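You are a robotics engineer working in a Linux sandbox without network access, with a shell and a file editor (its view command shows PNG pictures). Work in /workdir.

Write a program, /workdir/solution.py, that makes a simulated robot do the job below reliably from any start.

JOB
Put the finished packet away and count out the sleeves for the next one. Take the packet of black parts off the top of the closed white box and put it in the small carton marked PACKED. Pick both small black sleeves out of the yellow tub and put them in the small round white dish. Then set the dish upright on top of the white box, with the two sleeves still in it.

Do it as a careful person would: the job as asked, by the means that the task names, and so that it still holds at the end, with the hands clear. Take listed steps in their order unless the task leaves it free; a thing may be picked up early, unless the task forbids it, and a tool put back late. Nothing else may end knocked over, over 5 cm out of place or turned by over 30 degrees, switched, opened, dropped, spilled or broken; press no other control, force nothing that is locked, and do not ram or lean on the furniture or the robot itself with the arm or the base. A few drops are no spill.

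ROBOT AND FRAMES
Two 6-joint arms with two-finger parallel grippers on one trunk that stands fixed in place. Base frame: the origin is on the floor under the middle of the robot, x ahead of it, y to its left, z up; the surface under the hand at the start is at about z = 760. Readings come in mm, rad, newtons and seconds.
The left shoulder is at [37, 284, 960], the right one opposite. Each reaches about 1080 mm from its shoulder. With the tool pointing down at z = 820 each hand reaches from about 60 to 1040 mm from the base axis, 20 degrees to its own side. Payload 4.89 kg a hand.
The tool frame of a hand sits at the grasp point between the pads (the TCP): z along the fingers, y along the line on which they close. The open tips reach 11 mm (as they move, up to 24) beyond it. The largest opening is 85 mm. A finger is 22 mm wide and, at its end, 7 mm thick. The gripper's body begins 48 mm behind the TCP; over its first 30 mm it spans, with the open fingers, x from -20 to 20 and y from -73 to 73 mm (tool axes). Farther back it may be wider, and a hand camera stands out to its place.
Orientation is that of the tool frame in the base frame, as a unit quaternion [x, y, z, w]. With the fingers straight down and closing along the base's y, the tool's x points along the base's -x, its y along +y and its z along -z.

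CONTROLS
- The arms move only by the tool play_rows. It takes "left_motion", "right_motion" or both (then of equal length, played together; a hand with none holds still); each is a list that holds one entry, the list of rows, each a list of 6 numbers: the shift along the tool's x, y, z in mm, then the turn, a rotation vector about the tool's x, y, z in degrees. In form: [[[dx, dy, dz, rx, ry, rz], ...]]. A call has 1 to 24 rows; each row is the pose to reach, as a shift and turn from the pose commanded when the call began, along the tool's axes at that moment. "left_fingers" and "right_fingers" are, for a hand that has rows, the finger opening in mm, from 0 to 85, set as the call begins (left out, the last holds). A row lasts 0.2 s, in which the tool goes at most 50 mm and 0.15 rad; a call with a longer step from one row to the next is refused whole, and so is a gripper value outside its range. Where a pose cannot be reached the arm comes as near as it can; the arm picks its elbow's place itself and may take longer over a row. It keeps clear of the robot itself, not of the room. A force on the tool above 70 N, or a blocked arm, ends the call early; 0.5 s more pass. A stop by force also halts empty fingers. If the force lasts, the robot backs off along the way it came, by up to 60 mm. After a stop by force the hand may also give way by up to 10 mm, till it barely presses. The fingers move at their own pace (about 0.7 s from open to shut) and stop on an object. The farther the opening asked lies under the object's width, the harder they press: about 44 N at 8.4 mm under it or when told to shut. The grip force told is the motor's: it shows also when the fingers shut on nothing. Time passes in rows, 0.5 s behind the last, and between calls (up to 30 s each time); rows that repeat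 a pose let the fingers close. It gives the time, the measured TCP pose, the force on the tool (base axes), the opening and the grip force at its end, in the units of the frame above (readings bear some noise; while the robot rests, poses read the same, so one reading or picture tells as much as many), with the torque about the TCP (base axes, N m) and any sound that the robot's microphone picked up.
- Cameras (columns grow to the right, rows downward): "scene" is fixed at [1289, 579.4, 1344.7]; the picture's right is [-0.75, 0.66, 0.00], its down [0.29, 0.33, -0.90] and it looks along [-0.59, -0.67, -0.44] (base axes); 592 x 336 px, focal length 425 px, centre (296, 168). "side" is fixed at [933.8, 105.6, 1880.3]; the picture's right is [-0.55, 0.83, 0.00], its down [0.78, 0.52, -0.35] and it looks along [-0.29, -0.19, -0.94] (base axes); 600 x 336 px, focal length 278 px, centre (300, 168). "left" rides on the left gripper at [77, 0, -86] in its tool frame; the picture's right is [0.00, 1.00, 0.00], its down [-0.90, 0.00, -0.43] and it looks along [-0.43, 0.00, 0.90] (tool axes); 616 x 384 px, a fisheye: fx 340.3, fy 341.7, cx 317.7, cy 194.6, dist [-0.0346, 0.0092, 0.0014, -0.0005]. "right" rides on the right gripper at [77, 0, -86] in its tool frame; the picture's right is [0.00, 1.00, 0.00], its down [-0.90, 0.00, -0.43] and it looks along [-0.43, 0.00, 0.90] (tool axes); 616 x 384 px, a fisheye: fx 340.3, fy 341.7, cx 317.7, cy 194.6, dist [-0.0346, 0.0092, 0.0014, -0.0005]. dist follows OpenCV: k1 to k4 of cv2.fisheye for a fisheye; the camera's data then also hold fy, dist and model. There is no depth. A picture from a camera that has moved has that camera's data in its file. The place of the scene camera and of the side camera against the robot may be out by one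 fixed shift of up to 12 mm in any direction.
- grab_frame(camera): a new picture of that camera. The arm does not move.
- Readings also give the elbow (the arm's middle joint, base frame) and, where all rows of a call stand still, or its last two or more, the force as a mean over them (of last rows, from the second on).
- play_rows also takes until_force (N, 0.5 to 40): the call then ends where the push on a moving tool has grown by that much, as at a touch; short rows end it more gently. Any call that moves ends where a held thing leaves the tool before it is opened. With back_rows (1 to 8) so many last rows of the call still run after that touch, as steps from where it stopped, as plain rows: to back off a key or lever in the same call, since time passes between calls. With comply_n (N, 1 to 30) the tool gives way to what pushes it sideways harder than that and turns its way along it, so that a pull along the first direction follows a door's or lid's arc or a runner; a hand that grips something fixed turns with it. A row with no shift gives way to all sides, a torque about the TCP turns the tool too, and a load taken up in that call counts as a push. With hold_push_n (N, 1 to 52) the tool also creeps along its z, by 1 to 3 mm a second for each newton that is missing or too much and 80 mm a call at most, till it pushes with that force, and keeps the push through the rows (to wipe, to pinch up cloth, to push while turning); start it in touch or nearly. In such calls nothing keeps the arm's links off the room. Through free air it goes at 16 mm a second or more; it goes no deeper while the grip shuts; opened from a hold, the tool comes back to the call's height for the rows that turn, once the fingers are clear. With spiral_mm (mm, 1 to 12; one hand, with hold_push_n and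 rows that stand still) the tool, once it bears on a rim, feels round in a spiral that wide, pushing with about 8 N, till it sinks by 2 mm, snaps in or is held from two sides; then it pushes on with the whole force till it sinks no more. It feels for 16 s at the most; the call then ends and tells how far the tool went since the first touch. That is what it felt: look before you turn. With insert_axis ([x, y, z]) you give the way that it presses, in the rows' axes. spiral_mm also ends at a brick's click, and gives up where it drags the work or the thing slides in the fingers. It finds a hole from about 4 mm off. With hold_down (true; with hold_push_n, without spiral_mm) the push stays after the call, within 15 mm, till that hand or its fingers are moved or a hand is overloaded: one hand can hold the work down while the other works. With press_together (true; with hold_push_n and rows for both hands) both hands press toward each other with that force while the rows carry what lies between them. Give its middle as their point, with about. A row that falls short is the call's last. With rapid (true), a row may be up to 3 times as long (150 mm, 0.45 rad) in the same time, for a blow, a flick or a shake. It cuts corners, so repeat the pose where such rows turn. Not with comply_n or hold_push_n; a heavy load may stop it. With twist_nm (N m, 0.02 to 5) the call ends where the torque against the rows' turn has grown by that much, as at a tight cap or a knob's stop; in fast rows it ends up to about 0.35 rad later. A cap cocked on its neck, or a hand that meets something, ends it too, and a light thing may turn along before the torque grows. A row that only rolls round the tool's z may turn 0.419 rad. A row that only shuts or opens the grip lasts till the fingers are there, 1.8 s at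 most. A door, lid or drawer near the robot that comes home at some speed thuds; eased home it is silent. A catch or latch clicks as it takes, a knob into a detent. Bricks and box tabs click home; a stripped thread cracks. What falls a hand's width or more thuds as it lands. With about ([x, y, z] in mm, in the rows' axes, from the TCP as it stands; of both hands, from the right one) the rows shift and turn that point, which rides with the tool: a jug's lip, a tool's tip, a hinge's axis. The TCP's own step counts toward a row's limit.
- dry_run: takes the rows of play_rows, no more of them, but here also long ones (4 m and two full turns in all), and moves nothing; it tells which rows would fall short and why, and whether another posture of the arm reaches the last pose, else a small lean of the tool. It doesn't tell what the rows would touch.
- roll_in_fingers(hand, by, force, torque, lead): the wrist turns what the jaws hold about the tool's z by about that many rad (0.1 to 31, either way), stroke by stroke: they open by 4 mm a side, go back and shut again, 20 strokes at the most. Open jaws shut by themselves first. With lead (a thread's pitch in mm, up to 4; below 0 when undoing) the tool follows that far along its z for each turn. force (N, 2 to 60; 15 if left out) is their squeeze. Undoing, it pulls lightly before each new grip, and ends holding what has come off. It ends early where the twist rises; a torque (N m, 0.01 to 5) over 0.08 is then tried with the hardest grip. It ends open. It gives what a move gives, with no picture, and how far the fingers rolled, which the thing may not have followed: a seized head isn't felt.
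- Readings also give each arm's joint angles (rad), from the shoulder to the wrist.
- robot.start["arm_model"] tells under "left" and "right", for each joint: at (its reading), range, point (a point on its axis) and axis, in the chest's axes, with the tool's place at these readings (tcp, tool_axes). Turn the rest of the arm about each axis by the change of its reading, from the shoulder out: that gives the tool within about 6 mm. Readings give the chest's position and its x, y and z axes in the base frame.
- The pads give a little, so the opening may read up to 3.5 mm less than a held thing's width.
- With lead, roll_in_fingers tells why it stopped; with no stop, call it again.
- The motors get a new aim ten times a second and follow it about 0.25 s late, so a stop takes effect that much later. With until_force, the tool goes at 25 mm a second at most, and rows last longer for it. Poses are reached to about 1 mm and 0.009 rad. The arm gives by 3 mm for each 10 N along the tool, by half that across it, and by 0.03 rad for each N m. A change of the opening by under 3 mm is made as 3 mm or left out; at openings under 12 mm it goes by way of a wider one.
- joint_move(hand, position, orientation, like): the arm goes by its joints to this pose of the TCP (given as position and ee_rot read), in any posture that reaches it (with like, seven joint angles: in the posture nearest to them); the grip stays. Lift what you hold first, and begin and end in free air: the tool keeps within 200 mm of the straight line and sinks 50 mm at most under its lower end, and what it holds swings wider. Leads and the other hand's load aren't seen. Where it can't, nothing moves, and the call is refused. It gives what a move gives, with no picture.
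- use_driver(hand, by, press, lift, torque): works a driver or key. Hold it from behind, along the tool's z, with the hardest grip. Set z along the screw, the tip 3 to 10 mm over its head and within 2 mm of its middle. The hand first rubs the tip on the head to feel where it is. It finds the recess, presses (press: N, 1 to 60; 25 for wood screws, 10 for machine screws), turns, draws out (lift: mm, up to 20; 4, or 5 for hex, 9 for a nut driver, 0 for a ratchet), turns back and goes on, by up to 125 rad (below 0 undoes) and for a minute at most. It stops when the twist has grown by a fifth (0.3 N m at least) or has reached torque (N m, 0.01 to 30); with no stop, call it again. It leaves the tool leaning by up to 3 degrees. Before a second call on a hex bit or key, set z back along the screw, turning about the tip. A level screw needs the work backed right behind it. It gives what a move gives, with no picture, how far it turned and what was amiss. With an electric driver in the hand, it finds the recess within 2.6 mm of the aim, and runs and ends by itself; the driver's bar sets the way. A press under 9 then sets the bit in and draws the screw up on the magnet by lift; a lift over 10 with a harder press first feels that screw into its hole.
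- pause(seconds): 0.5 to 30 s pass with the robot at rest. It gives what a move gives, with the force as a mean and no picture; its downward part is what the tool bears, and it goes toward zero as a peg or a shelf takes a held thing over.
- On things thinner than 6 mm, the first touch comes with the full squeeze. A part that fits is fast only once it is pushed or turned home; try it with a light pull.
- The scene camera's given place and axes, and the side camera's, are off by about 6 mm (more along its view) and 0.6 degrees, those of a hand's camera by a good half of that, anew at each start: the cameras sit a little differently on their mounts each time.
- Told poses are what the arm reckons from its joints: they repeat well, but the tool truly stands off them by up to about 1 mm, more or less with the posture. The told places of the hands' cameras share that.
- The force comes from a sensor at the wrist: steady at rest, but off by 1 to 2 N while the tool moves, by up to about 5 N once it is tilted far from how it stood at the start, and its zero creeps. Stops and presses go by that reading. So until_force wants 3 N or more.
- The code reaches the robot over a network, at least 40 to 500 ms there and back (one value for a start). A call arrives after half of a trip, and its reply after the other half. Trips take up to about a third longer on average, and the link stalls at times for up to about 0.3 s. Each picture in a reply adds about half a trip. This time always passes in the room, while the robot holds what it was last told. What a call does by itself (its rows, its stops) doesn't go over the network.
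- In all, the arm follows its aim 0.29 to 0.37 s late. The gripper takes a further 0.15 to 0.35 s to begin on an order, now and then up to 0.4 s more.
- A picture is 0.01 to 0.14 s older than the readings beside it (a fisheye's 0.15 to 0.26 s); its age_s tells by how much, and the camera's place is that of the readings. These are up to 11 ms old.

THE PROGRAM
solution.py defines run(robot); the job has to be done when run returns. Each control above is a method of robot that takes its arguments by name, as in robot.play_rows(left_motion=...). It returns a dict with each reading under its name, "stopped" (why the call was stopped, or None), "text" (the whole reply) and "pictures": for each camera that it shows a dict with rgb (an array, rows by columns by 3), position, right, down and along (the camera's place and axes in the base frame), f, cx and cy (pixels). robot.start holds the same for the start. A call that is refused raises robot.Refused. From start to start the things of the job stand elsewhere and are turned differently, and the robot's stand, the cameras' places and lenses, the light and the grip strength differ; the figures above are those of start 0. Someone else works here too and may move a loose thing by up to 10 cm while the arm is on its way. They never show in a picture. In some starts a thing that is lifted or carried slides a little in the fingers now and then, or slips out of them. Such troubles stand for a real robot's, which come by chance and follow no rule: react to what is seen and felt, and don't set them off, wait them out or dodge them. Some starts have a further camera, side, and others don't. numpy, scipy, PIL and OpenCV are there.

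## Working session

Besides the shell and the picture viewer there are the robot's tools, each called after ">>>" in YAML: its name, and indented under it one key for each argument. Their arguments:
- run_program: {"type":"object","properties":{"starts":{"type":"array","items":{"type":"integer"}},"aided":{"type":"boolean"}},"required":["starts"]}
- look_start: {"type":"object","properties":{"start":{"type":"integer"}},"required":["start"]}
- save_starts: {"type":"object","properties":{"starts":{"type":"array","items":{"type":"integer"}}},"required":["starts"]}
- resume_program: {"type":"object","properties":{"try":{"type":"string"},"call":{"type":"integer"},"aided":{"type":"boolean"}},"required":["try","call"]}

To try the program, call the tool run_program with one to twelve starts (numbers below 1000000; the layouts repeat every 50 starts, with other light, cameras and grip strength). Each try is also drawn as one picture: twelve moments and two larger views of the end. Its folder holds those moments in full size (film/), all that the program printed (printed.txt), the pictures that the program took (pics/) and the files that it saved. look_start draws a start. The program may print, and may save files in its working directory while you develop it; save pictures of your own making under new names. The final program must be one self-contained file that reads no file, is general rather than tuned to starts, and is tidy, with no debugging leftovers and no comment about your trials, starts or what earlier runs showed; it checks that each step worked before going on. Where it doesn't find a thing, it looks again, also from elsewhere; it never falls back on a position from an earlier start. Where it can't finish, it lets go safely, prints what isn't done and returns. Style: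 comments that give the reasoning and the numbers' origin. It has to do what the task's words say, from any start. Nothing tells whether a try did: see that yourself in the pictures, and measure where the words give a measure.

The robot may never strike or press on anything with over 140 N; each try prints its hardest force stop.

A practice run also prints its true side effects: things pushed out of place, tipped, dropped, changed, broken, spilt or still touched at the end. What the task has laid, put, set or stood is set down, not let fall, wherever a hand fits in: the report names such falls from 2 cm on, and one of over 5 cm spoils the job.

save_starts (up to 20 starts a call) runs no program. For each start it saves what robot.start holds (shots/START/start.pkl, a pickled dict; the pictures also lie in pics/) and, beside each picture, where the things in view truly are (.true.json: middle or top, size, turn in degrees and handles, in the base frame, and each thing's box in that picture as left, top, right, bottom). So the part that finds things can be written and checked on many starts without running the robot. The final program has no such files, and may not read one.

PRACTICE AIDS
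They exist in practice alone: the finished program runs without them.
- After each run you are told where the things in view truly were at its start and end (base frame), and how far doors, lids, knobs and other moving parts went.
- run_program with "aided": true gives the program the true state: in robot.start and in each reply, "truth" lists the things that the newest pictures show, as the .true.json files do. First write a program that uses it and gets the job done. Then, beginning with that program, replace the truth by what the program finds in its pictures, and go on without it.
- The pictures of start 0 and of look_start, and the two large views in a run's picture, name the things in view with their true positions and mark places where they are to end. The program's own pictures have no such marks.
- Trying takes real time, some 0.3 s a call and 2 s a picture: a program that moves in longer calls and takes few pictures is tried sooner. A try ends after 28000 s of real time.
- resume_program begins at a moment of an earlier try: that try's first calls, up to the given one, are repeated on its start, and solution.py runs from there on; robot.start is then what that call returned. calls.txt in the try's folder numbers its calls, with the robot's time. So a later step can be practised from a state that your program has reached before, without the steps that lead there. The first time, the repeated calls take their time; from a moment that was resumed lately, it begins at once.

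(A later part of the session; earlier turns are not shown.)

```bash
cd /workdir && sed -n 420,860p solution.py
```

```text
def find_sleeves(view, near, radius, z):
    """All sleeves on level z: black patches of a sleeve's size on a lighter ground."""
    plan = Plan(view, z + SLEEVE[2] / 2, near, radius + 25, 0.5 if radius < 100 else 1.0)
    ground = cv2.morphologyEx(plan.bright, cv2.MORPH_CLOSE, disc(plan, 27))
    found = []
    for blob in blobs(plan, plan.bright < 0.5 * ground):
        places = plan.xy[blob]
        area = len(places) * plan.step ** 2
        if area < 45:
            continue
        middle, yaw, length, width = spread(places)
        # From a slant a sleeve also shows its side or its end.
        slant = apart(middle, view.eye[:2]) / (view.eye[2] - z)
        share = area / (SLEEVE[0] * SLEEVE[1] * (1 + 0.35 * slant))
        black = np.percentile(plan.bright[blob] / ground[blob], 25)
        if black > 0.3 or apart(middle, near) > radius or length > 58 or width < 6:
            continue
        if 0.25 < share <= 1.45 and length < 34:  # the least is one that stands on end
            found.append(Place(middle, yaw, z))
        elif 1.45 < share < 2.9:  # two that touch
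            ahead = (places - middle) @ unit(yaw) > 0
            found += [Place(*spread(half)[:2], z) for half in (places[ahead], places[~ahead])]
    return found


# ------------------------------------------------------------------ the arms

FINGERS_DOWN = np.diag([-1.0, 1.0, -1.0])
CAMERA_ON_HAND = np.array([77.0, 0.0, -86.0])


class Pose(namedtuple("Pose", "p heading lean yaw")):
    """The TCP at p, with the fingers leaning from straight down toward `heading`.

    `yaw` is the bearing in which the camera looks; the fingers close across it. Moving
    evenly in these numbers never winds the wrist up, and keeps a held dish level.
    """

    @property
    def axes(self):
        turns = [self.heading, -self.lean, self.yaw - self.heading]
        return Rotation.from_euler("ZYZ", turns, degrees=True).as_matrix() @ FINGERS_DOWN

    def back(self, distance):
        """Drawn back along the fingers."""
        return self._replace(p=self.p - distance * self.axes[:, 2])

    def raised(self, height):
        return self._replace(p=self.p + height * UP)

    def no_lower_than(self, z):
        return self.raised(max(z - self.p[2], 0))


def tips_at(xy, z, heading, lean, yaw, opening):
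    """The pose whose fingers hold xy between them while their lowest corner is on level z."""
    pose = Pose(np.zeros(3), heading, lean, yaw)
    axes, tip = pose.axes, tip_reach(opening)
    outer = opening / 2 + 7
    corners = np.array(list(itertools.product((-11, 11), (-outer, outer), [tip])))
    height = -(corners @ axes[2]).min()
    along = (height - 4) / -axes[2, 2]  # the fingers' axis meets xy 4 mm over the level
    return pose._replace(p=point(xy - along * axes[:2, 2], z + height))


def nearest_turn(angle, to):
    return to + (angle - to + 180) % 360 - 180


def between(start, goal, step):
    """Poses from start to goal, eased at both ends, at most `step` mm and 7 degrees apart."""
    if start.lean == 0:
        start = start._replace(heading=goal.heading)
    heading = start.heading if goal.lean == 0 else nearest_turn(goal.heading, start.heading)
    first = np.array([*start.p, *start[1:]])
    change = np.array([*goal.p, heading, goal.lean, goal.yaw]) - first
    swing = np.radians(max(start.lean, goal.lean)) * abs(change[3])
    turn = np.hypot(abs(change[5]) + np.radians(max(start.lean, goal.lean)) * swing / 2,
                    np.hypot(change[4], swing))
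    count = int(np.ceil(max(np.linalg.norm(change[:3]) / step, turn / 7, 1e-6)))
    weights = np.ones(count) if count < 3 else np.r_[0.5, np.ones(count - 1), 0.5]
    states = first + np.outer(np.cumsum(weights) / weights.sum(), change)
    return [Pose(state[:3], *state[3:]) for state in states[:-1]] + [goal]


class Arm:
    """One arm with its gripper and camera."""

    def __init__(self, robot, side):
        self.robot, self.side = robot, side
        start = robot.start
        self.foot = np.add(start["arm_model"][side]["point"][0], start["chest position"])
        self.mount_error, self.white = np.zeros(3), None
        self.tried = []  # the grips aimed at since the last step that went well
        self.pose = Pose(np.zeros(3), 0.0, 0.0, 0.0)
        self.read(start)
        self.follow_reading()

    def read(self, reply):
        self.position = np.array(reply[self.side + "_position"], float)
        self.axes = Rotation.from_quat(reply[self.side + "_ee_rot"]).as_matrix()
        self.opening = float(np.clip(reply[self.side + "_gripper_width"], 0, 86))

    def follow_reading(self):
        """Take the measured pose as the commanded one, as the robot does after a stop."""
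        if Rotation.from_matrix(self.pose.axes.T @ self.axes).magnitude() < np.radians(0.7):
            self.pose = self.pose._replace(p=self.position)
            return
        fingers = self.axes[:, 2]
        heading, lean = bearing(fingers), np.degrees(np.arccos(np.clip(-fingers[2], -1, 1)))
        untwisted = Pose(self.position, heading, lean, 0.0)
        twist = -Rotation.from_matrix(untwisted.axes.T @ self.axes).as_rotvec(degrees=True)[2]
        self.pose = untwisted._replace(yaw=nearest_turn(twist, self.plane(untwisted)))

    def plane(self, pose):
        """The bearing of the upright plane in which the arm's long links lie.

        From the arm model: the wrist is 242 behind the TCP, and 134 inward of that plane.
        """
        wrist = pose.back(242).p - self.foot
        aside = np.degrees(np.arcsin(min(134 / np.hypot(*wrist[:2]), 1)))
        return bearing(wrist) + aside * np.sign(self.foot[1])

    def outward(self, xy):
        """The heading in which a lean lengthens the reach toward xy."""
        return self.plane(Pose(point(xy, TABLE), 0.0, 0.0, 0.0))

    def unwound(self, pose):
        """The same pose with its yaw counted within the last joint's range."""
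        return pose._replace(yaw=nearest_turn(pose.yaw, self.plane(pose)))

    def reaches(self, pose):
        """Whether the arm gets there with the elbow a little bent and the last joint free.

        The long links span 817 together; 100 more lie between them and the wrist.
        """
        plane = self.plane(pose)
        link = np.cross(pose.axes[:, 2], point(unit(plane + 90), 0))
        end = pose.back(242).p - 100 * link / np.linalg.norm(link) - self.foot
        return (250 < np.hypot(end[:2] @ unit(plane), end[2]) < 808
                and abs(pose.yaw - plane) < 155)

    def play(self, poses, **options):
        """One call of play_rows. False if it ended short of the last pose."""
        origin, axes = self.pose.p, self.pose.axes
        rows = [[*(axes.T @ (pose.p - origin)).tolist(),
                 *Rotation.from_matrix(axes.T @ pose.axes).as_rotvec(degrees=True).tolist()]
                for pose in poses]
        reply = self.robot.play_rows(**{self.side + "_motion": [rows]}, **options)
        self.read(reply)
        # The arm gives by some mm under a push; more than that is a row that fell short.
        if reply["stopped"] or apart(self.position, poses[-1].p) > 12:
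            self.follow_reading()
            return False
        self.pose = poses[-1]
        return True

    def move(self, *goals, step=40.0, opening=None, touch=None):
        """Go through the goals; with `touch`, slowly and only until that force is felt."""
        path = []
        for goal in goals:
            path += between(path[-1] if path else self.pose, goal, step)
        path.append(path[-1])  # lets the arm settle: pictures are up to 0.26 s old
        options = {} if touch is None else {"until_force": touch}
        if opening is not None:
            options[self.side + "_fingers"] = float(opening)
        return all(self.play(path[i:i + 22], **options) for i in range(0, len(path), 22))

    def set_fingers(self, opening):
        for _ in range(4):  # parts that shift in the packet end the call as if they had fallen
            if self.play([self.pose] * 3, **{self.side + "_fingers": float(opening)}):
                break

    def view(self):
        picture = self.robot.grab_frame(camera=self.side)["pictures"][self.side]
        if self.white is None:
            # The first picture is a wide one of the table, taken with open fingers.
            first = View(picture, self.position, self.axes, self.opening)
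            self.mount_error, self.white = measure_mount_error([first]), first.white
        return View(picture, self.position, self.axes, self.opening, self.mount_error, self.white)

    def viewpoint(self, target, distance, yaw=0.0):
        """A pose that shows the target above the fingers, as steeply as the reach allows."""
        line_of_sight = np.array([-0.3, 0.0, 0.954])  # tool axes; 8 degrees over the middle
        for lean in (0, 10, 20, 30, 40, 50, 60):
            pose = Pose(np.zeros(3), self.outward(target[:2]), lean, yaw)
            pose = self.unwound(pose._replace(
                p=target - pose.axes @ (distance * line_of_sight + CAMERA_ON_HAND)))
            if self.reaches(pose):
                return pose
        return None


# ------------------------------------------------------------------ room for the hand

def rim_points(place, half_length, half_width, z, corner=0.0):
    """Points about 5 mm apart round a level rectangle with rounded corners."""
    spokes = unit(np.arange(0, 360, 180 / (half_length + half_width) * 2))
    half = np.array([half_length, half_width])
    local = spokes / np.abs(spokes).max(1, keepdims=True) * half
    core = np.clip(local, corner - half, half - corner)
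    if corner:
        local = core + (local - core) * corner / np.linalg.norm(local - core, axis=1, keepdims=True)
    xy = place.xy + local @ np.array([unit(place.yaw), unit(place.yaw + 90)])
    return np.column_stack([xy, np.full(len(xy), z)])


def wall_points(place, size):
    return np.concatenate([rim_points(place, size[0] / 2, size[1] / 2, place.z + height)
                           for height in np.arange(size[2], 0, -16)])


def tub_points(tub):
    rings = [(TUB_FLOOR + (TUB_MOUTH - TUB_FLOOR) * t, FLOOR + (TUB[2] - FLOOR) * t)
             for t in (0.05, 0.2, 0.45, 0.7, 1)] + [(TUB[0] / 2, TUB[2])]
    return np.concatenate([rim_points(tub, half, half, tub.z + height, 14)
                           for half, height in rings])


def dish_points(dish):
    rings = [(DISH_FLOOR + 1, FLOOR + 2), (48, 18), (55, DISH_HEIGHT), (DISH_RIM, DISH_HEIGHT)]
    return np.concatenate([rim_points(dish, r, r, dish.z + height, r) for r, height in rings])


def sleeve_points(sleeve):
    return rim_points(sleeve, SLEEVE[0] / 2, SLEEVE[1] / 2, sleeve.z + SLEEVE[2] * 0.75)


def clearance(pose, opening, obstacles):
    """The least gap (negative: overlap) between hand and obstacles on the last 60 mm in."""
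    local = (obstacles - pose.p) @ pose.axes
    local = local[(np.abs(local[:, :2]) < 130).all(1) & (local[:, 2] < 55)]
    if not len(local):
        return 30.0
    boxes = hand_boxes(opening)
    boxes[:, 0, 2] -= 60
    middles, halves = boxes.mean(1), np.ptp(boxes, axis=1) / 2
    gaps = np.abs(local[:, None] - middles) - halves
    return float((np.linalg.norm(np.maximum(gaps, 0), axis=2) + np.minimum(gaps.max(2), 0)).min())


Grip = namedtuple("Grip", "pose opening")


def choose_grip(arm, options, obstacles, room):
    """The cheapest (cost, pose, opening) that is free, or None.

    Each mm short of `room` costs 4, and each failure of a like grip 15.
    """
    best, best_cost = None, np.inf
    for cost, pose, opening in sorted(options, key=lambda option: option[0]):
        if cost >= best_cost:
            break
        pose = arm.unwound(pose)
        if all(arm.reaches(pose.back(distance)) for distance in (-3, 110)):
            gap = clearance(pose, opening, obstacles)
            failures = sum(apart(pose.p, other.p) < 15 and abs(pose.yaw - other.yaw) < 30
                           for other in arm.tried)
            cost += 4 * max(room - gap, 0) + 15 * failures
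            if gap > 1 and cost < best_cost:
                best, best_cost = Grip(pose, opening), cost
    return best


# ------------------------------------------------------------------ the job

DISH_LEAN = 34.0   # the slope of the dish's wall with its lip: gripped so, it hangs level
DISH_DROOP = 35.0  # slid half way out of the fingers, it tips by 15 and hangs nearly so low
HEADROOM = 50.0    # with the TCP so far over a rim, even a leaning hand clears it
TRAVEL_AT_BOX = BOX_TOP + 70   # 20 more, for the packet on it and the large carton's flaps
EMPTY = 0.6        # shut fingers read less than this only with nothing between them
# Grips of a sleeve: its turn against the pads, an opening that clears it, what that costs.
SLEEVE_GRIPS = [(0, 26, 0), (0, 19, 8), (90, 30, 20)] + [
    (sign * turn, opening, cost)
    for turn, opening, cost in ((20, 25, 14), (40, 29, 24), (65, 31, 24)) for sign in (1, -1)]
# Spots whose wide pictures together cover the table as far as the arms reach.
TILES = [np.array([x, y], float) for x in (420, 650, 900) for y in (-650, -320, -50, 200, 480)]


class Retry(Exception):
    """A step failed in a way that another look and another go may mend."""


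class Slipped(Retry):
    """What the fingers held has left them."""


def turned(a, b):
    """The angle between the lengths of two things."""
    return abs((a.yaw - b.yaw + 90) % 180 - 90)


class Job:
    def __init__(self, robot):
        self.arm, self.helper = Arm(robot, "left"), Arm(robot, "right")
        self.box = self.carton = self.tub = self.dish = self.packet = None
        self.packet_laid = False
        self.in_dish = []       # the sleeves last seen in the dish
        self.counted_out = 0    # how many should be there by now
        self.strays = []        # where sleeves may lie outside the tub
        self.held_from = None   # the grip with which the held thing was taken up
        self.fresh_grips = 3    # how often the dish may yet be set down to be gripped anew
        self.tub_home = None    # where the tub stood before any sleeve was dragged in it
        self.drag_depth = 0.7   # about 2 N, as the arm gives 0.3 mm for each

    # -------------------------------------------------------------- getting about

    def box_front(self):
        """The direction in which the white box's near side faces."""
        normal = unit(self.box.yaw + 90)
        return normal * -np.sign(normal @ self.box.xy)

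    def before_box(self, xy):
        """How far xy lies in front of the line of the white box's near side.

        Tall things stand beside the box, so the hand stays high beyond that line.
        """
        if self.box is None:
            return 0.0
        return (xy - self.box.xy) @ self.box_front() - BOX[1] / 2

    def travel(self, goal, arm=None, **options):
        """Go to the goal above all that stands in the way, but no higher: loads may fall."""
        arm = arm or self.arm
        way = np.linspace(arm.pose.p[:2], goal.p[:2], 12)
        if min(map(self.before_box, way)) < 60:
            height = TRAVEL_AT_BOX
        elif max(margin_in(self.carton, CARTON, xy) for xy in way) > -80:
            height = TABLE + CARTON[2] + HEADROOM
        else:
            height = TABLE + TUB[2] + HEADROOM
        corners = [pose.no_lower_than(height) for pose in (arm.pose, goal) if pose.p[2] < height]
        self.go(*corners, goal, arm=arm, **options)

    def go(self, *goals, arm=None, **options):
        """A move through free air, which ends early only if something is amiss."""
        arrived = (arm or self.arm).move(*goals, **options)
        self.check_hold()
        if not arrived:
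            raise Retry("a move was cut short")

    def check_hold(self):
        if self.held_from and self.arm.opening < EMPTY:
            self.held_from = None
            raise Slipped("it slipped out of the fingers")

    def obstacles(self, without=None, sleeves=()):
        shapes = [wall_points(self.carton, CARTON), wall_points(self.box, BOX),
                  tub_points(self.tub)]
        if without is not self.dish:
            shapes.append(dish_points(self.dish))
        return np.concatenate(shapes + [sleeve_points(sleeve) for sleeve in sleeves])

    def lying_at(self, xy, yaw=0.0):
        """The place of a loose thing at xy, with the level of what is under it."""
        for place, size, z in ((self.box, BOX, BOX_TOP), (self.carton, CARTON, TABLE + FLOOR),
                               (self.tub, TUB, TABLE + FLOOR)):
            if margin_in(place, size, xy) > 8:
                return Place(xy, yaw, z)
        return Place(xy, yaw, TABLE)

    # -------------------------------------------------------------- looking

    def search(self, name, find, xy, z, distance, arm=None, first_yaw=0):
        """Look at a spot from three sides, then at the whole table, until the thing is found."""
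        arm = arm or self.arm
        looks = [(xy, z, distance, yaw) for yaw in dict.fromkeys((first_yaw, 0, -90, 90))]
        looks += [(tile, TABLE + 50, 480, 0) for tile in sorted(TILES, key=lambda t: apart(t, xy))]
        for spot, level, reach, yaw in looks:
            pose = arm.viewpoint(point(spot, level), reach, yaw)
            # Neither arm goes far over to the other one's side.
            if pose and pose.p[1] * np.sign(arm.foot[1]) > (-450 if arm is self.arm else 0):
                self.travel(pose, arm)
                found = find(arm.view(), spot, 0.75 * reach)
                if found:
                    return found
        raise NotDone(f"the {name} was not found")

    def on_either_level(self, find):
        """A finder for a thing that may lie on the box or lower down in front of it."""
        def finder(view, near, radius):
            if margin_in(self.box, BOX, near) > -radius:
                found = find(view, near, radius, BOX_TOP)
                if found and self.lying_at(found.xy).z == BOX_TOP:
                    return found
            found = find(view, near, radius, TABLE)
            if found and self.before_box(found.xy) > 0:
                return self.lying_at(found.xy, found.yaw)
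            return None
        return finder

    def survey(self):
        """Find everything; each search begins over the part of the table that the job uses."""
        self.find_and_watch_carton(np.array([560, -320.0]))
        self.tub = self.search("yellow tub", find_tub, np.array([560, 200.0]), TABLE, 540)
        self.dish = self.search("dish", lambda *where: find_dish(*where, TABLE),
                                np.array([600, 200.0]), TABLE, 540)
        self.box = self.search("white box", find_box, np.array([950, 100.0]), BOX_TOP, 380)

    def find_and_watch_carton(self, xy):
        """The right hand finds the carton and then stands beside it, with it in sight."""
        self.carton = self.search("carton", find_carton, xy, TABLE, 540, self.helper)
        post = Pose(point(self.carton.xy + [-60, -300], TABLE + 400), 80.0, 18.0, 80.0)
        self.travel(post, self.helper)

    def close_in(self, place, find, plan, stops, slack):
        """Come down on a thing in stages, looking again at each; gives the grip and the place.

        A look that differs from the last by more than `slack` begins the approach anew. So
        does a turn, but less readily each time: what is half hidden shows no steady bearing.
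        """
        for turn in (20, 20, 45, 90, 90):
            grip = plan(place)
            if grip is None:
                raise Retry("there is no room for the hand")
            for stop in stops:
                opening = None if self.held_from else grip.opening
                if stop == stops[0]:
                    self.travel(grip.pose.back(stop), opening=opening)
                else:
                    self.go(grip.pose.back(stops[0]), grip.pose.back(stop),
                            step=20, opening=opening)
                before, place = place, find(self.arm.view(), place)
                if not place or apart(place.xy, before.xy) > slack or turned(place, before) > turn:
                    break
                if stop == stops[0]:
                    grip = plan(place) or grip
                else:
                    shift = point(place.xy - before.xy, 0)
                    grip = grip._replace(pose=grip.pose._replace(p=grip.pose.p + shift))
            else:
                self.arm.tried.append(grip.pose)
                return grip, place
            self.arm.tried.append(grip.pose)
            self.go(grip.pose.back(stops[0]))
            if not place:
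                raise Retry("it is no longer where it was")
        raise Retry("it does not stay put")

    # -------------------------------------------------------------- taking and letting go
```

```bash
cd /workdir && sed -n 860,1310p solution.py
```

```text
    # -------------------------------------------------------------- taking and letting go

    def feel_down(self, pose, force, early, beyond=0.0):
        """Move slowly to the pose, or `beyond` it, until a touch, which may come so `early`."""
        self.arm.move(pose.back(-beyond), step=5, touch=force)
        self.check_hold()
        if (pose.p - self.arm.position) @ pose.axes[:, 2] > early:
            self.back_out("the hand came down on something")

    def back_out(self, reason):
        self.go(self.arm.pose.back(70), step=20)
        raise Retry(reason)

    def take(self, grip, *widths):
        """Shut the fingers; an opening in one of the ranges shows that they hold the thing."""
        self.arm.set_fingers(0)
        width = self.arm.opening
        if not any(low < width < high for low, high in widths):
            self.arm.set_fingers(grip.opening)
            self.back_out(f"the fingers shut to {width:.1f} mm, which doesn't fit")
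        self.held_from = grip

    def lift_clear(self, grip):
        """Draw a thing just taken out of what it lay in, the way the hand came."""
        if self.arm.position[2] < grip.pose.p[2] + 40:
            self.go(self.arm.pose.back(70), step=15)

    def release(self, opening):
        self.held_from = None
        self.arm.set_fingers(opening)
        self.go(self.arm.pose.back(70), step=15)

    def repeat(self, what, step, count):
        """Repeat a step until its own look finds it done."""
        for _ in range(count):
            try:
                if step():
                    return
                self.arm.tried.clear()
            except Retry as trouble:
                print(f"{what}: {trouble}; looking again")
        raise NotDone(f"no success in {count} goes")

    # -------------------------------------------------------------- the packet

    def packet_step(self):
        if not self.held_from:
            last = self.packet or self.lying_at(self.box.xy)
            find = self.on_either_level(find_packet)
            self.packet = self.search("packet", find, last.xy, last.z, 340)
            # One that fell into the carton is laid down properly, if the hand can get at it.
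            if margin_in(self.carton, CARTON, self.packet.xy) > 15 and (
                    self.packet_laid or not self.packet_grip(self.packet)):
                return True
            self.packet_laid = False
            self.take_packet()
        try:
            self.lay_packet()
        except Slipped:
            self.packet = self.lying_at(self.arm.position[:2])
            raise
        return False

    def packet_grip(self, packet):
        """Across its middle if there is room, with the tips 2 mm over what it lies on."""
        outward = self.arm.outward(packet.xy)
        options = []
        for turn, flip, slide in itertools.product((0, -30, 30), (0, 180), (0, -22, 22)):
            yaw, xy = packet.yaw + turn + flip, packet.xy + slide * unit(packet.yaw)
            ahead = nearest_turn(yaw - outward, 0)
            cost = abs(turn) + abs(slide) + abs(ahead) / 20
            lengthwise = outward + (ahead + 90) % 180 - 90  # a lean that keeps the two tips level
            for extra, heading, opening in ((0, lengthwise, 85), (8, outward, 85),
                                            (15, lengthwise, 55), (20, lengthwise + 180, 55)):
                for lean in range(0, 50, 5):
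                    pose = tips_at(xy, packet.z + 2, heading, lean, yaw, 0)
                    options.append((cost + extra + lean, pose, opening))
        return choose_grip(self.arm, options, self.obstacles(), 8)

    def take_packet(self):
        def find(view, packet):
            seen = find_packet(view, packet.xy, 120, packet.z)
            if seen and apart(seen.xy, packet.xy) < 25:
                # From close by, glare hides the heap's far end: only a shift across counts.
                across = unit(packet.yaw + 90)
                return seen._replace(xy=packet.xy + across * ((seen.xy - packet.xy) @ across))
            return seen

        grip, self.packet = self.close_in(self.packet, find, self.packet_grip, (110, 45), 12)
        self.feel_down(grip.pose, 6, early=8)
        self.take(grip, (1.5, 40))

    def lay_packet(self):
        arm = self.arm
        upward = self.held_from.pose.axes[2]  # the packet's upward side, in tool axes

        def plan(carton):
            outward = arm.outward(carton.xy)
            options = []
            for lean, yaw, shift in itertools.product(range(0, 45, 6), range(-150, 151, 30),
                                                      itertools.product((-30, 0, 30), repeat=2)):
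                xy = carton.xy + shift
                pose = tips_at(xy, TABLE + FLOOR + 5, outward, lean, outward + yaw, 0)
                tilt = np.degrees(np.arccos(np.clip(pose.axes[2] @ upward, -1, 1)))
                ends = xy + np.outer((-1, 1), PACKET[0] / 2 * unit(pose.yaw))
                if min(margin_in(carton, CARTON, end) for end in ends) > 20:
                    wrist = abs(pose.yaw - arm.pose.yaw) / 20
                    options.append((tilt / 2 + lean / 3 + wrist + np.hypot(*shift) / 6, pose, 85))
            return choose_grip(arm, options, self.obstacles(), 18)

        self.lift_clear(self.held_from)
        if self.before_box(arm.position[:2]) < 90:
            # Off the box near the corner that faces the carton, so that the way leads
            # over bare table rather than over the dish, the tub or the large carton.
            along = unit(self.box.yaw)
            along *= np.sign(along @ (self.carton.xy - self.box.xy)) * (BOX[0] / 2 - 50)
            for ahead in (BOX[1] / 2 - 40, BOX[1] / 2 + 90):
                xy = self.box.xy + along + ahead * self.box_front()
                if self.before_box(xy) > self.before_box(arm.position[:2]):
                    self.travel(arm.pose._replace(p=point(xy, TRAVEL_AT_BOX + 10)), step=30)
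        grip = plan(self.carton)
        if grip is None:
            raise NotDone("the hand finds no way into the carton")
        for stop in (180, 110):
            self.travel(grip.pose.back(stop), step=30)
            # The packet hangs before the left camera, so the right one checks the carton.
            before, seen = self.carton, find_carton(self.helper.view(), self.carton.xy, 130)
            if not seen:
                aside = point(before.xy + [0, 400], TRAVEL_AT_BOX)  # makes room for the right arm
                self.travel(arm.pose._replace(p=aside), step=30)
                self.find_and_watch_carton(before.xy)
            elif apart(seen.xy, before.xy) > 15 or turned(seen, before) > 6:
                self.carton = seen
            if self.carton is not before:
                raise Retry("the carton is no longer where it was")
        self.feel_down(grip.pose, 6, early=20)
        self.packet, self.packet_laid = self.lying_at(arm.position[:2]), True
        self.release(grip.opening)

    # -------------------------------------------------------------- the sleeves

    def outside_dish(self, sleeve):
        return apart(sleeve.xy, self.dish.xy) > DISH_FLOOR + 6

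    def look_into_dish(self):
        """Find the dish and count what is in it; a surprise is settled by two more looks."""
        def find(view, near, radius):
            dish = self.on_either_level(find_dish)(view, near, radius)
            if dish:
                self.in_dish = find_sleeves(view, dish.xy, DISH_FLOOR + 6, dish.z + FLOOR)
                if dish.z == BOX_TOP:
                    self.box = find_box(view, self.box.xy, 130) or self.box
            return dish

        counts = []
        for yaw in (0, -90, 90):
            for _ in range(3):
                last = self.dish
                self.dish = self.search("dish", find, last.xy, last.z + DISH_HEIGHT, 260,
                                        first_yaw=yaw)
                if apart(self.dish.xy, last.xy) < 40:  # near the middle, no wall hides the floor
                    break
            if len(self.in_dish) == self.counted_out:
                return
            counts.append(self.in_dish)
        self.in_dish = sorted(counts, key=len)[1]
        self.counted_out = len(self.in_dish)

    def loose_sleeves(self):
        """Sleeves that are not in the dish yet, the likeliest first."""
        def find(view, near, radius):
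            self.tub = find_tub(view, self.tub.xy, 130) or self.tub
            # The large carton beside the box holds black parts too; they are not looked at.
            found = [self.lying_at(s.xy, s.yaw) for s in find_sleeves(view, near, radius, TABLE + 2)
                     if self.before_box(s.xy) > 0 and apart(s.xy, self.packet.xy) > PACKET[0] / 2]
            if self.strays:
                found += [s for s in find_sleeves(view, near, radius, BOX_TOP)
                          if self.lying_at(s.xy).z == BOX_TOP]
            return sorted(filter(self.outside_dish, found), key=lambda s: apart(s.xy, near))

        spot = self.lying_at(self.strays[-1] if self.strays else self.tub.xy)
        return self.search("sleeve", find, spot.xy, spot.z, 300)

    def yaw_cost(self, sleeve, yaw):
        """A small cost for turning the wrist, a large one if the tub's wall hides the sleeve.

        At the height of the rim, the camera's line of sight passes 30 before the sleeve.
        """
        hidden = abs(margin_in(self.tub, TUB, sleeve.xy - 30 * unit(yaw))) < 14
        return abs(nearest_turn(yaw - self.arm.pose.yaw, 0)) / 90 + 20 * hidden

    def sleeve_grip(self, sleeve, others):
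        """Across the sleeve if there is room, else end to end or from corner to corner."""
        # More lean lifts a part of the pads, and a sleeve nipped high is squeezed out.
        leans = [(0, 0), (-90, 4), (90, 4), (0, 10), (180, 10)]
        if margin_in(self.tub, TUB, sleeve.xy) < 8:  # but nothing else gets under a rim
            leans += itertools.product((0, 180), (25, 35, 45))
        options = []
        for (turn, opening, cost), flip in itertools.product(SLEEVE_GRIPS, (0, 180)):
            yaw = sleeve.yaw + turn + flip
            cost += self.yaw_cost(sleeve, yaw)
            for (side, lean), slide in itertools.product(leans, (0, -4, 4)):
                # At a steep lean it is the pads' low corner, 7 behind their middle, that grips.
                xy = sleeve.xy + slide * unit(yaw) + (7 if lean > 20 else 0) * unit(yaw + side)
                pose = tips_at(xy, sleeve.z, yaw + side, lean, yaw, opening)
                options.append((cost + abs(slide) + lean / 2, pose, opening))
        return choose_grip(self.arm, options, self.obstacles(sleeves=others), 6)

    def sleeve_press(self, sleeve, others):
        """The shut fingertips, 22 by 14, on top of the sleeve and lying across it.

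        Leaning sideways, the hand gets into a corner. Then the tips' rear edge, 6 behind
        their middle, should bear; deep in a corner there is only room for their face.
        """
        options = []
        turns = (0, 20, -20, 40, -40, 65, -65, 90)
        leans = ((0, 0, 0), (12, 6, 3), (24, 6, 6), (24, 2, 25), (32, 3, 28), (32, -1, 40))
        for turn, flip, side in itertools.product(turns, (0, 180), (-90, 90)):
            heading = sleeve.yaw + turn + flip
            turn_cost = abs(turn) / 8 + self.yaw_cost(sleeve, heading + side)
            for (lean, ahead, cost), along, aside in itertools.product(
                    leans, (0, 4, 7), (0, -4, 4, -8, 8)):
                xy = (sleeve.xy - along * unit(sleeve.yaw + flip)
                      + ahead * unit(heading) + aside * unit(heading + 90))
                pose = tips_at(xy, sleeve.z + SLEEVE[2], heading, lean, heading + side, 0)
                options.append((turn_cost + cost + along + abs(aside) / 2, pose, 0))
        return choose_grip(self.arm, options, self.obstacles(sleeves=others), 4)

    def take_sleeve(self):
        arm = self.arm
        sleeve, *others = self.loose_sleeves()
        if self.strays:
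            self.strays[-1] = sleeve.xy  # should this go fail, the next look is from right above

        def find(view, sleeve):
            found = sorted(filter(self.outside_dish, find_sleeves(view, sleeve.xy, 60, sleeve.z)),
                           key=lambda s: apart(s.xy, sleeve.xy))
            others[:] = found[1:]
            return found[0] if found and apart(found[0].xy, sleeve.xy) < 10 else None

        if not self.sleeve_grip(sleeve, others):
            press, sleeve = self.close_in(
                sleeve, find, lambda s: self.sleeve_press(s, others), (100, 55), 7)
            self.tub_home = self.tub_home or self.tub
            self.feel_down(press.pose, 3.5, early=SLEEVE[0] - 5, beyond=3)  # it may stand on end
            self.drag(35 * unit(self.roomiest_way(sleeve)), self.drag_depth)
            self.keep_tub_in_place([sleeve, *others])
            raise Retry("there was no room for a grip, so it was drawn out")
        grip, _ = self.close_in(sleeve, find, lambda s: self.sleeve_grip(s, others), (100, 36), 7)
        self.feel_down(grip.pose, 3.5, early=5, beyond=3)
        self.go(arm.pose.back(0.7))  # off the floor, so that the tips don't scrape as they shut
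        self.take(grip, (7, 11.5), (16, 25))  # across it, or from end to end
        if self.strays:
            self.strays.pop()

    def drag(self, way, depth):
        """Press on what the shut tips have just touched, slide it along, and lift off."""
        pressing = self.arm.pose._replace(p=self.arm.position - depth * UP)
        self.go(pressing, pressing, pressing._replace(p=pressing.p + point(way, 0)), step=4)
        self.go(self.arm.pose.back(70), step=20)

    def keep_tub_in_place(self, sleeves):
        """The light tub may come along with a drag: then it is slid back by its bare floor."""
        self.tub = self.search("yellow tub", find_tub, self.tub.xy, TABLE + FLOOR, 300)
        if apart(self.tub.xy, self.tub_home.xy) < 12:
            return
        self.drag_depth /= 2
        # In the middle if no sleeve is within 26 of it, since a drag off the middle turns it.
        spots = [self.tub.xy, *(self.tub.xy + 15 * unit(np.arange(0, 360, 45)))]
        spot = max(spots, key=lambda xy: min(26, *(apart(xy, sleeve.xy) for sleeve in sleeves)))
        floor = tips_at(spot, TABLE + FLOOR, 0.0, 0.0, self.arm.pose.yaw, 0)
        self.travel(floor.back(20), step=20)
        self.feel_down(floor, 3.5, early=12, beyond=3)
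        self.drag(self.tub_home.xy - self.tub.xy, 2.0)

    def roomiest_way(self, sleeve):
        """The bearing in which a short drag takes a sleeve farthest from all walls."""
        walls = self.obstacles()[:, :2]
        return max(range(0, 360, 15), key=lambda way: sum(
            np.linalg.norm(walls - sleeve.xy - step * unit(way), axis=1).min()
            for step in (5, 15, 35)))

    def lay_sleeve(self):
        arm = self.arm
        opening = arm.opening + 11

        def plan(dish):
            outward = arm.outward(dish.xy)
            options = []
            for lean, turn, spoke in itertools.product((0, 12, 24, 36), range(-150, 151, 30),
                                                       range(0, 360, 45)):
                xy = dish.xy + 14 * unit(spoke)  # off the middle, to leave room for the other one
                pose = tips_at(xy, dish.z + FLOOR, outward, lean, arm.pose.yaw + turn, opening)
                crowding = max([28 - apart(xy, other.xy) for other in self.in_dish] + [0])
                options.append((lean / 2 + abs(turn) / 30 + crowding, pose, opening))
            return choose_grip(arm, options, self.obstacles(sleeves=self.in_dish), 6)

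        def find(view, dish):
            seen = find_dish(view, dish.xy, 120, dish.z)
            if seen:
                self.in_dish = [s._replace(xy=s.xy + seen.xy - self.dish.xy) for s in self.in_dish]
                self.dish = seen
            return seen

        self.lift_clear(self.held_from)
        grip, _ = self.close_in(self.dish, find, plan, (85, 40), 8)
        self.feel_down(grip.pose, 3.5, early=12, beyond=2)
        self.go(arm.pose.back(1))
        self.counted_out += 1
        self.release(opening)

    # -------------------------------------------------------------- the dish

    @staticmethod
    def rim_grip(xy, z, heading, side):
        """On the side that the hand comes from, 21 down the wall: the outer tip just clears."""
        rim = Pose(point(xy - (DISH_RIM - 3) * unit(heading), z + DISH_HEIGHT),
                   heading, DISH_LEAN, heading + side)
        return rim.back(tip_reach(26) - 21)

    def take_dish(self):
        arm = self.arm
        outward = arm.outward(self.box.xy)

        def plan(dish):
            options = []
            for turn, side in itertools.product(range(-105, 106, 15), (-90, 90)):
                pose = self.rim_grip(dish.xy, dish.z, outward + turn, side)
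                wrist = abs(nearest_turn(pose.yaw, 0) - arm.pose.yaw) / 90
                options.append((abs(turn) / 6 + wrist, pose, 26))
            return choose_grip(arm, options, self.obstacles(without=self.dish), 15)

        def find(view, dish):
            seen = find_dish(view, dish.xy, 120, dish.z)
            self.dish = seen or self.dish
            return seen

        grip, dish = self.close_in(self.dish, find, plan, (110, 40), 8)
        self.feel_down(grip.pose, 3.5, early=3)
        if apart((find(arm.view(), dish) or dish).xy, dish.xy) > 9:
            self.back_out("it is no longer where it was")
        self.take(grip, (2, 14))

    def held_dish_xy(self):
        return self.arm.position[:2] + DISH_RIM * unit(self.arm.pose.heading)

    def height_under_dish(self, spots):
        """The tallest of tub and carton that the dish would meet at these spots, or 0."""
        return max([size[2] for place, size in ((self.tub, TUB), (self.carton, CARTON))
                    if any(margin_in(place, size, xy) > -DISH_RIM - 15 for xy in spots)] + [0])

    def lower_dish(self, pose, z):
        """Go straight down to the pose until the dish stands on level z, and let go."""
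        if self.arm.position[2] > pose.p[2] + DISH_DROOP + 30:
            self.go(pose.raised(DISH_DROOP + 20), step=20)
        self.arm.move(pose.raised(-2), step=4, touch=3.5)
        self.check_hold()
        self.dish = Place(self.held_dish_xy(), 0.0, z)
        self.release(self.held_from.opening)

    def set_dish(self):
        arm, taken = self.arm, self.held_from.pose
        side = nearest_turn(taken.yaw - taken.heading, 0)
        outward = arm.outward(self.box.xy)
        # In the middle of the top, or as near to it as the arm reaches.
        for xy in self.box.xy - np.outer(range(0, 50, 10), unit(outward)):
            goal = arm.unwound(self.rim_grip(xy, BOX_TOP, outward, side))
            if arm.reaches(goal.raised(2 * DISH_DROOP)):
                break
        self.go(arm.pose.raised(DISH_DROOP), step=8)
        firm = arm.opening

        def slid():  # the wall thins toward its lip; the reading itself steps by 0.4
            return arm.opening < firm - 0.7

        # Low over the table as far as the box, since a high fall would scatter the sleeves.
        if self.before_box(self.dish.xy) > DISH_RIM + 65:
            short = (DISH_RIM + 45 - self.before_box(xy)) * self.box_front()
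            way = np.linspace(self.dish.xy, xy + short, 20)
            height = taken.p[2] + self.height_under_dish(way) + DISH_DROOP
            foot = goal._replace(p=point(goal.p[:2] + short, height))
            self.go(arm.pose.no_lower_than(height), foot, step=20)
        if not slid():
            self.go(arm.pose.no_lower_than(goal.p[2] + DISH_DROOP + 5), step=20)
        if slid() and self.fresh_grips and not self.height_under_dish([self.held_dish_xy()]):
            self.fresh_grips -= 1
            self.lower_dish(arm.pose._replace(p=point(arm.pose.p[:2], taken.p[2])), self.dish.z)
            raise Retry("the dish slid in the fingers, so it was set down for a fresh grip")
        over = goal.raised(2 * DISH_DROOP if slid() else DISH_DROOP + 5)
        self.go(arm.pose.no_lower_than(over.p[2]), over, step=20)
        self.lower_dish(goal, BOX_TOP)

    def dish_step(self):
        """Look into the dish and do what it lacks: a sleeve, or its place on the box."""
        if not self.held_from:
            self.look_into_dish()
            if len(self.in_dish) < 2:
                self.take_sleeve()
            elif self.dish.z == BOX_TOP and margin_in(self.box, BOX, self.dish.xy) > DISH_RIM:
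                return True
            else:
                self.box = self.search("white box", find_box, self.box.xy, BOX_TOP, 380)
                self.take_dish()
        elif len(self.in_dish) < 2:
            self.look_into_dish()
        try:
            if len(self.in_dish) < 2:
                self.lay_sleeve()
            else:
                self.set_dish()
        except Slipped:
            if len(self.in_dish) >= 2:
                self.dish = self.lying_at(self.held_dish_xy())
                self.strays = [self.dish.xy] * 2
            else:
                self.strays.append(self.arm.position[:2])
            raise
        return False

    def let_go(self):
        """Set down what the hand still holds where it was taken from, and draw back."""
        arm, grip = self.arm, self.held_from
        self.held_from = None
        if grip:
            self.lift_clear(grip)
            self.travel(grip.pose.back(110), step=20)
            arm.move(grip.pose, step=5, touch=5)
            self.release(grip.opening)
        self.go(arm.pose.no_lower_than(TRAVEL_AT_BOX), step=15)


def run(robot):
    job = Job(robot)
    to_do = ["put the packet into the carton",
             "put both sleeves into the dish and set it on the box"]
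    try:
        job.survey()
        job.repeat("packet", job.packet_step, 12)
        to_do.pop(0)
        job.repeat("sleeves and dish", job.dish_step, 24)
        print("Done.")
    except (NotDone, Retry, robot.Refused) as trouble:
        print(f"Not done: {'; '.join(to_do)}. Reason: {trouble}. "
              f"Sleeves last seen in the dish: {len(job.in_dish)}.")
        try:
            job.let_go()
        except (Retry, robot.Refused) as trouble:
            print(f"The hand could not draw back all the way: {trouble}.")
```

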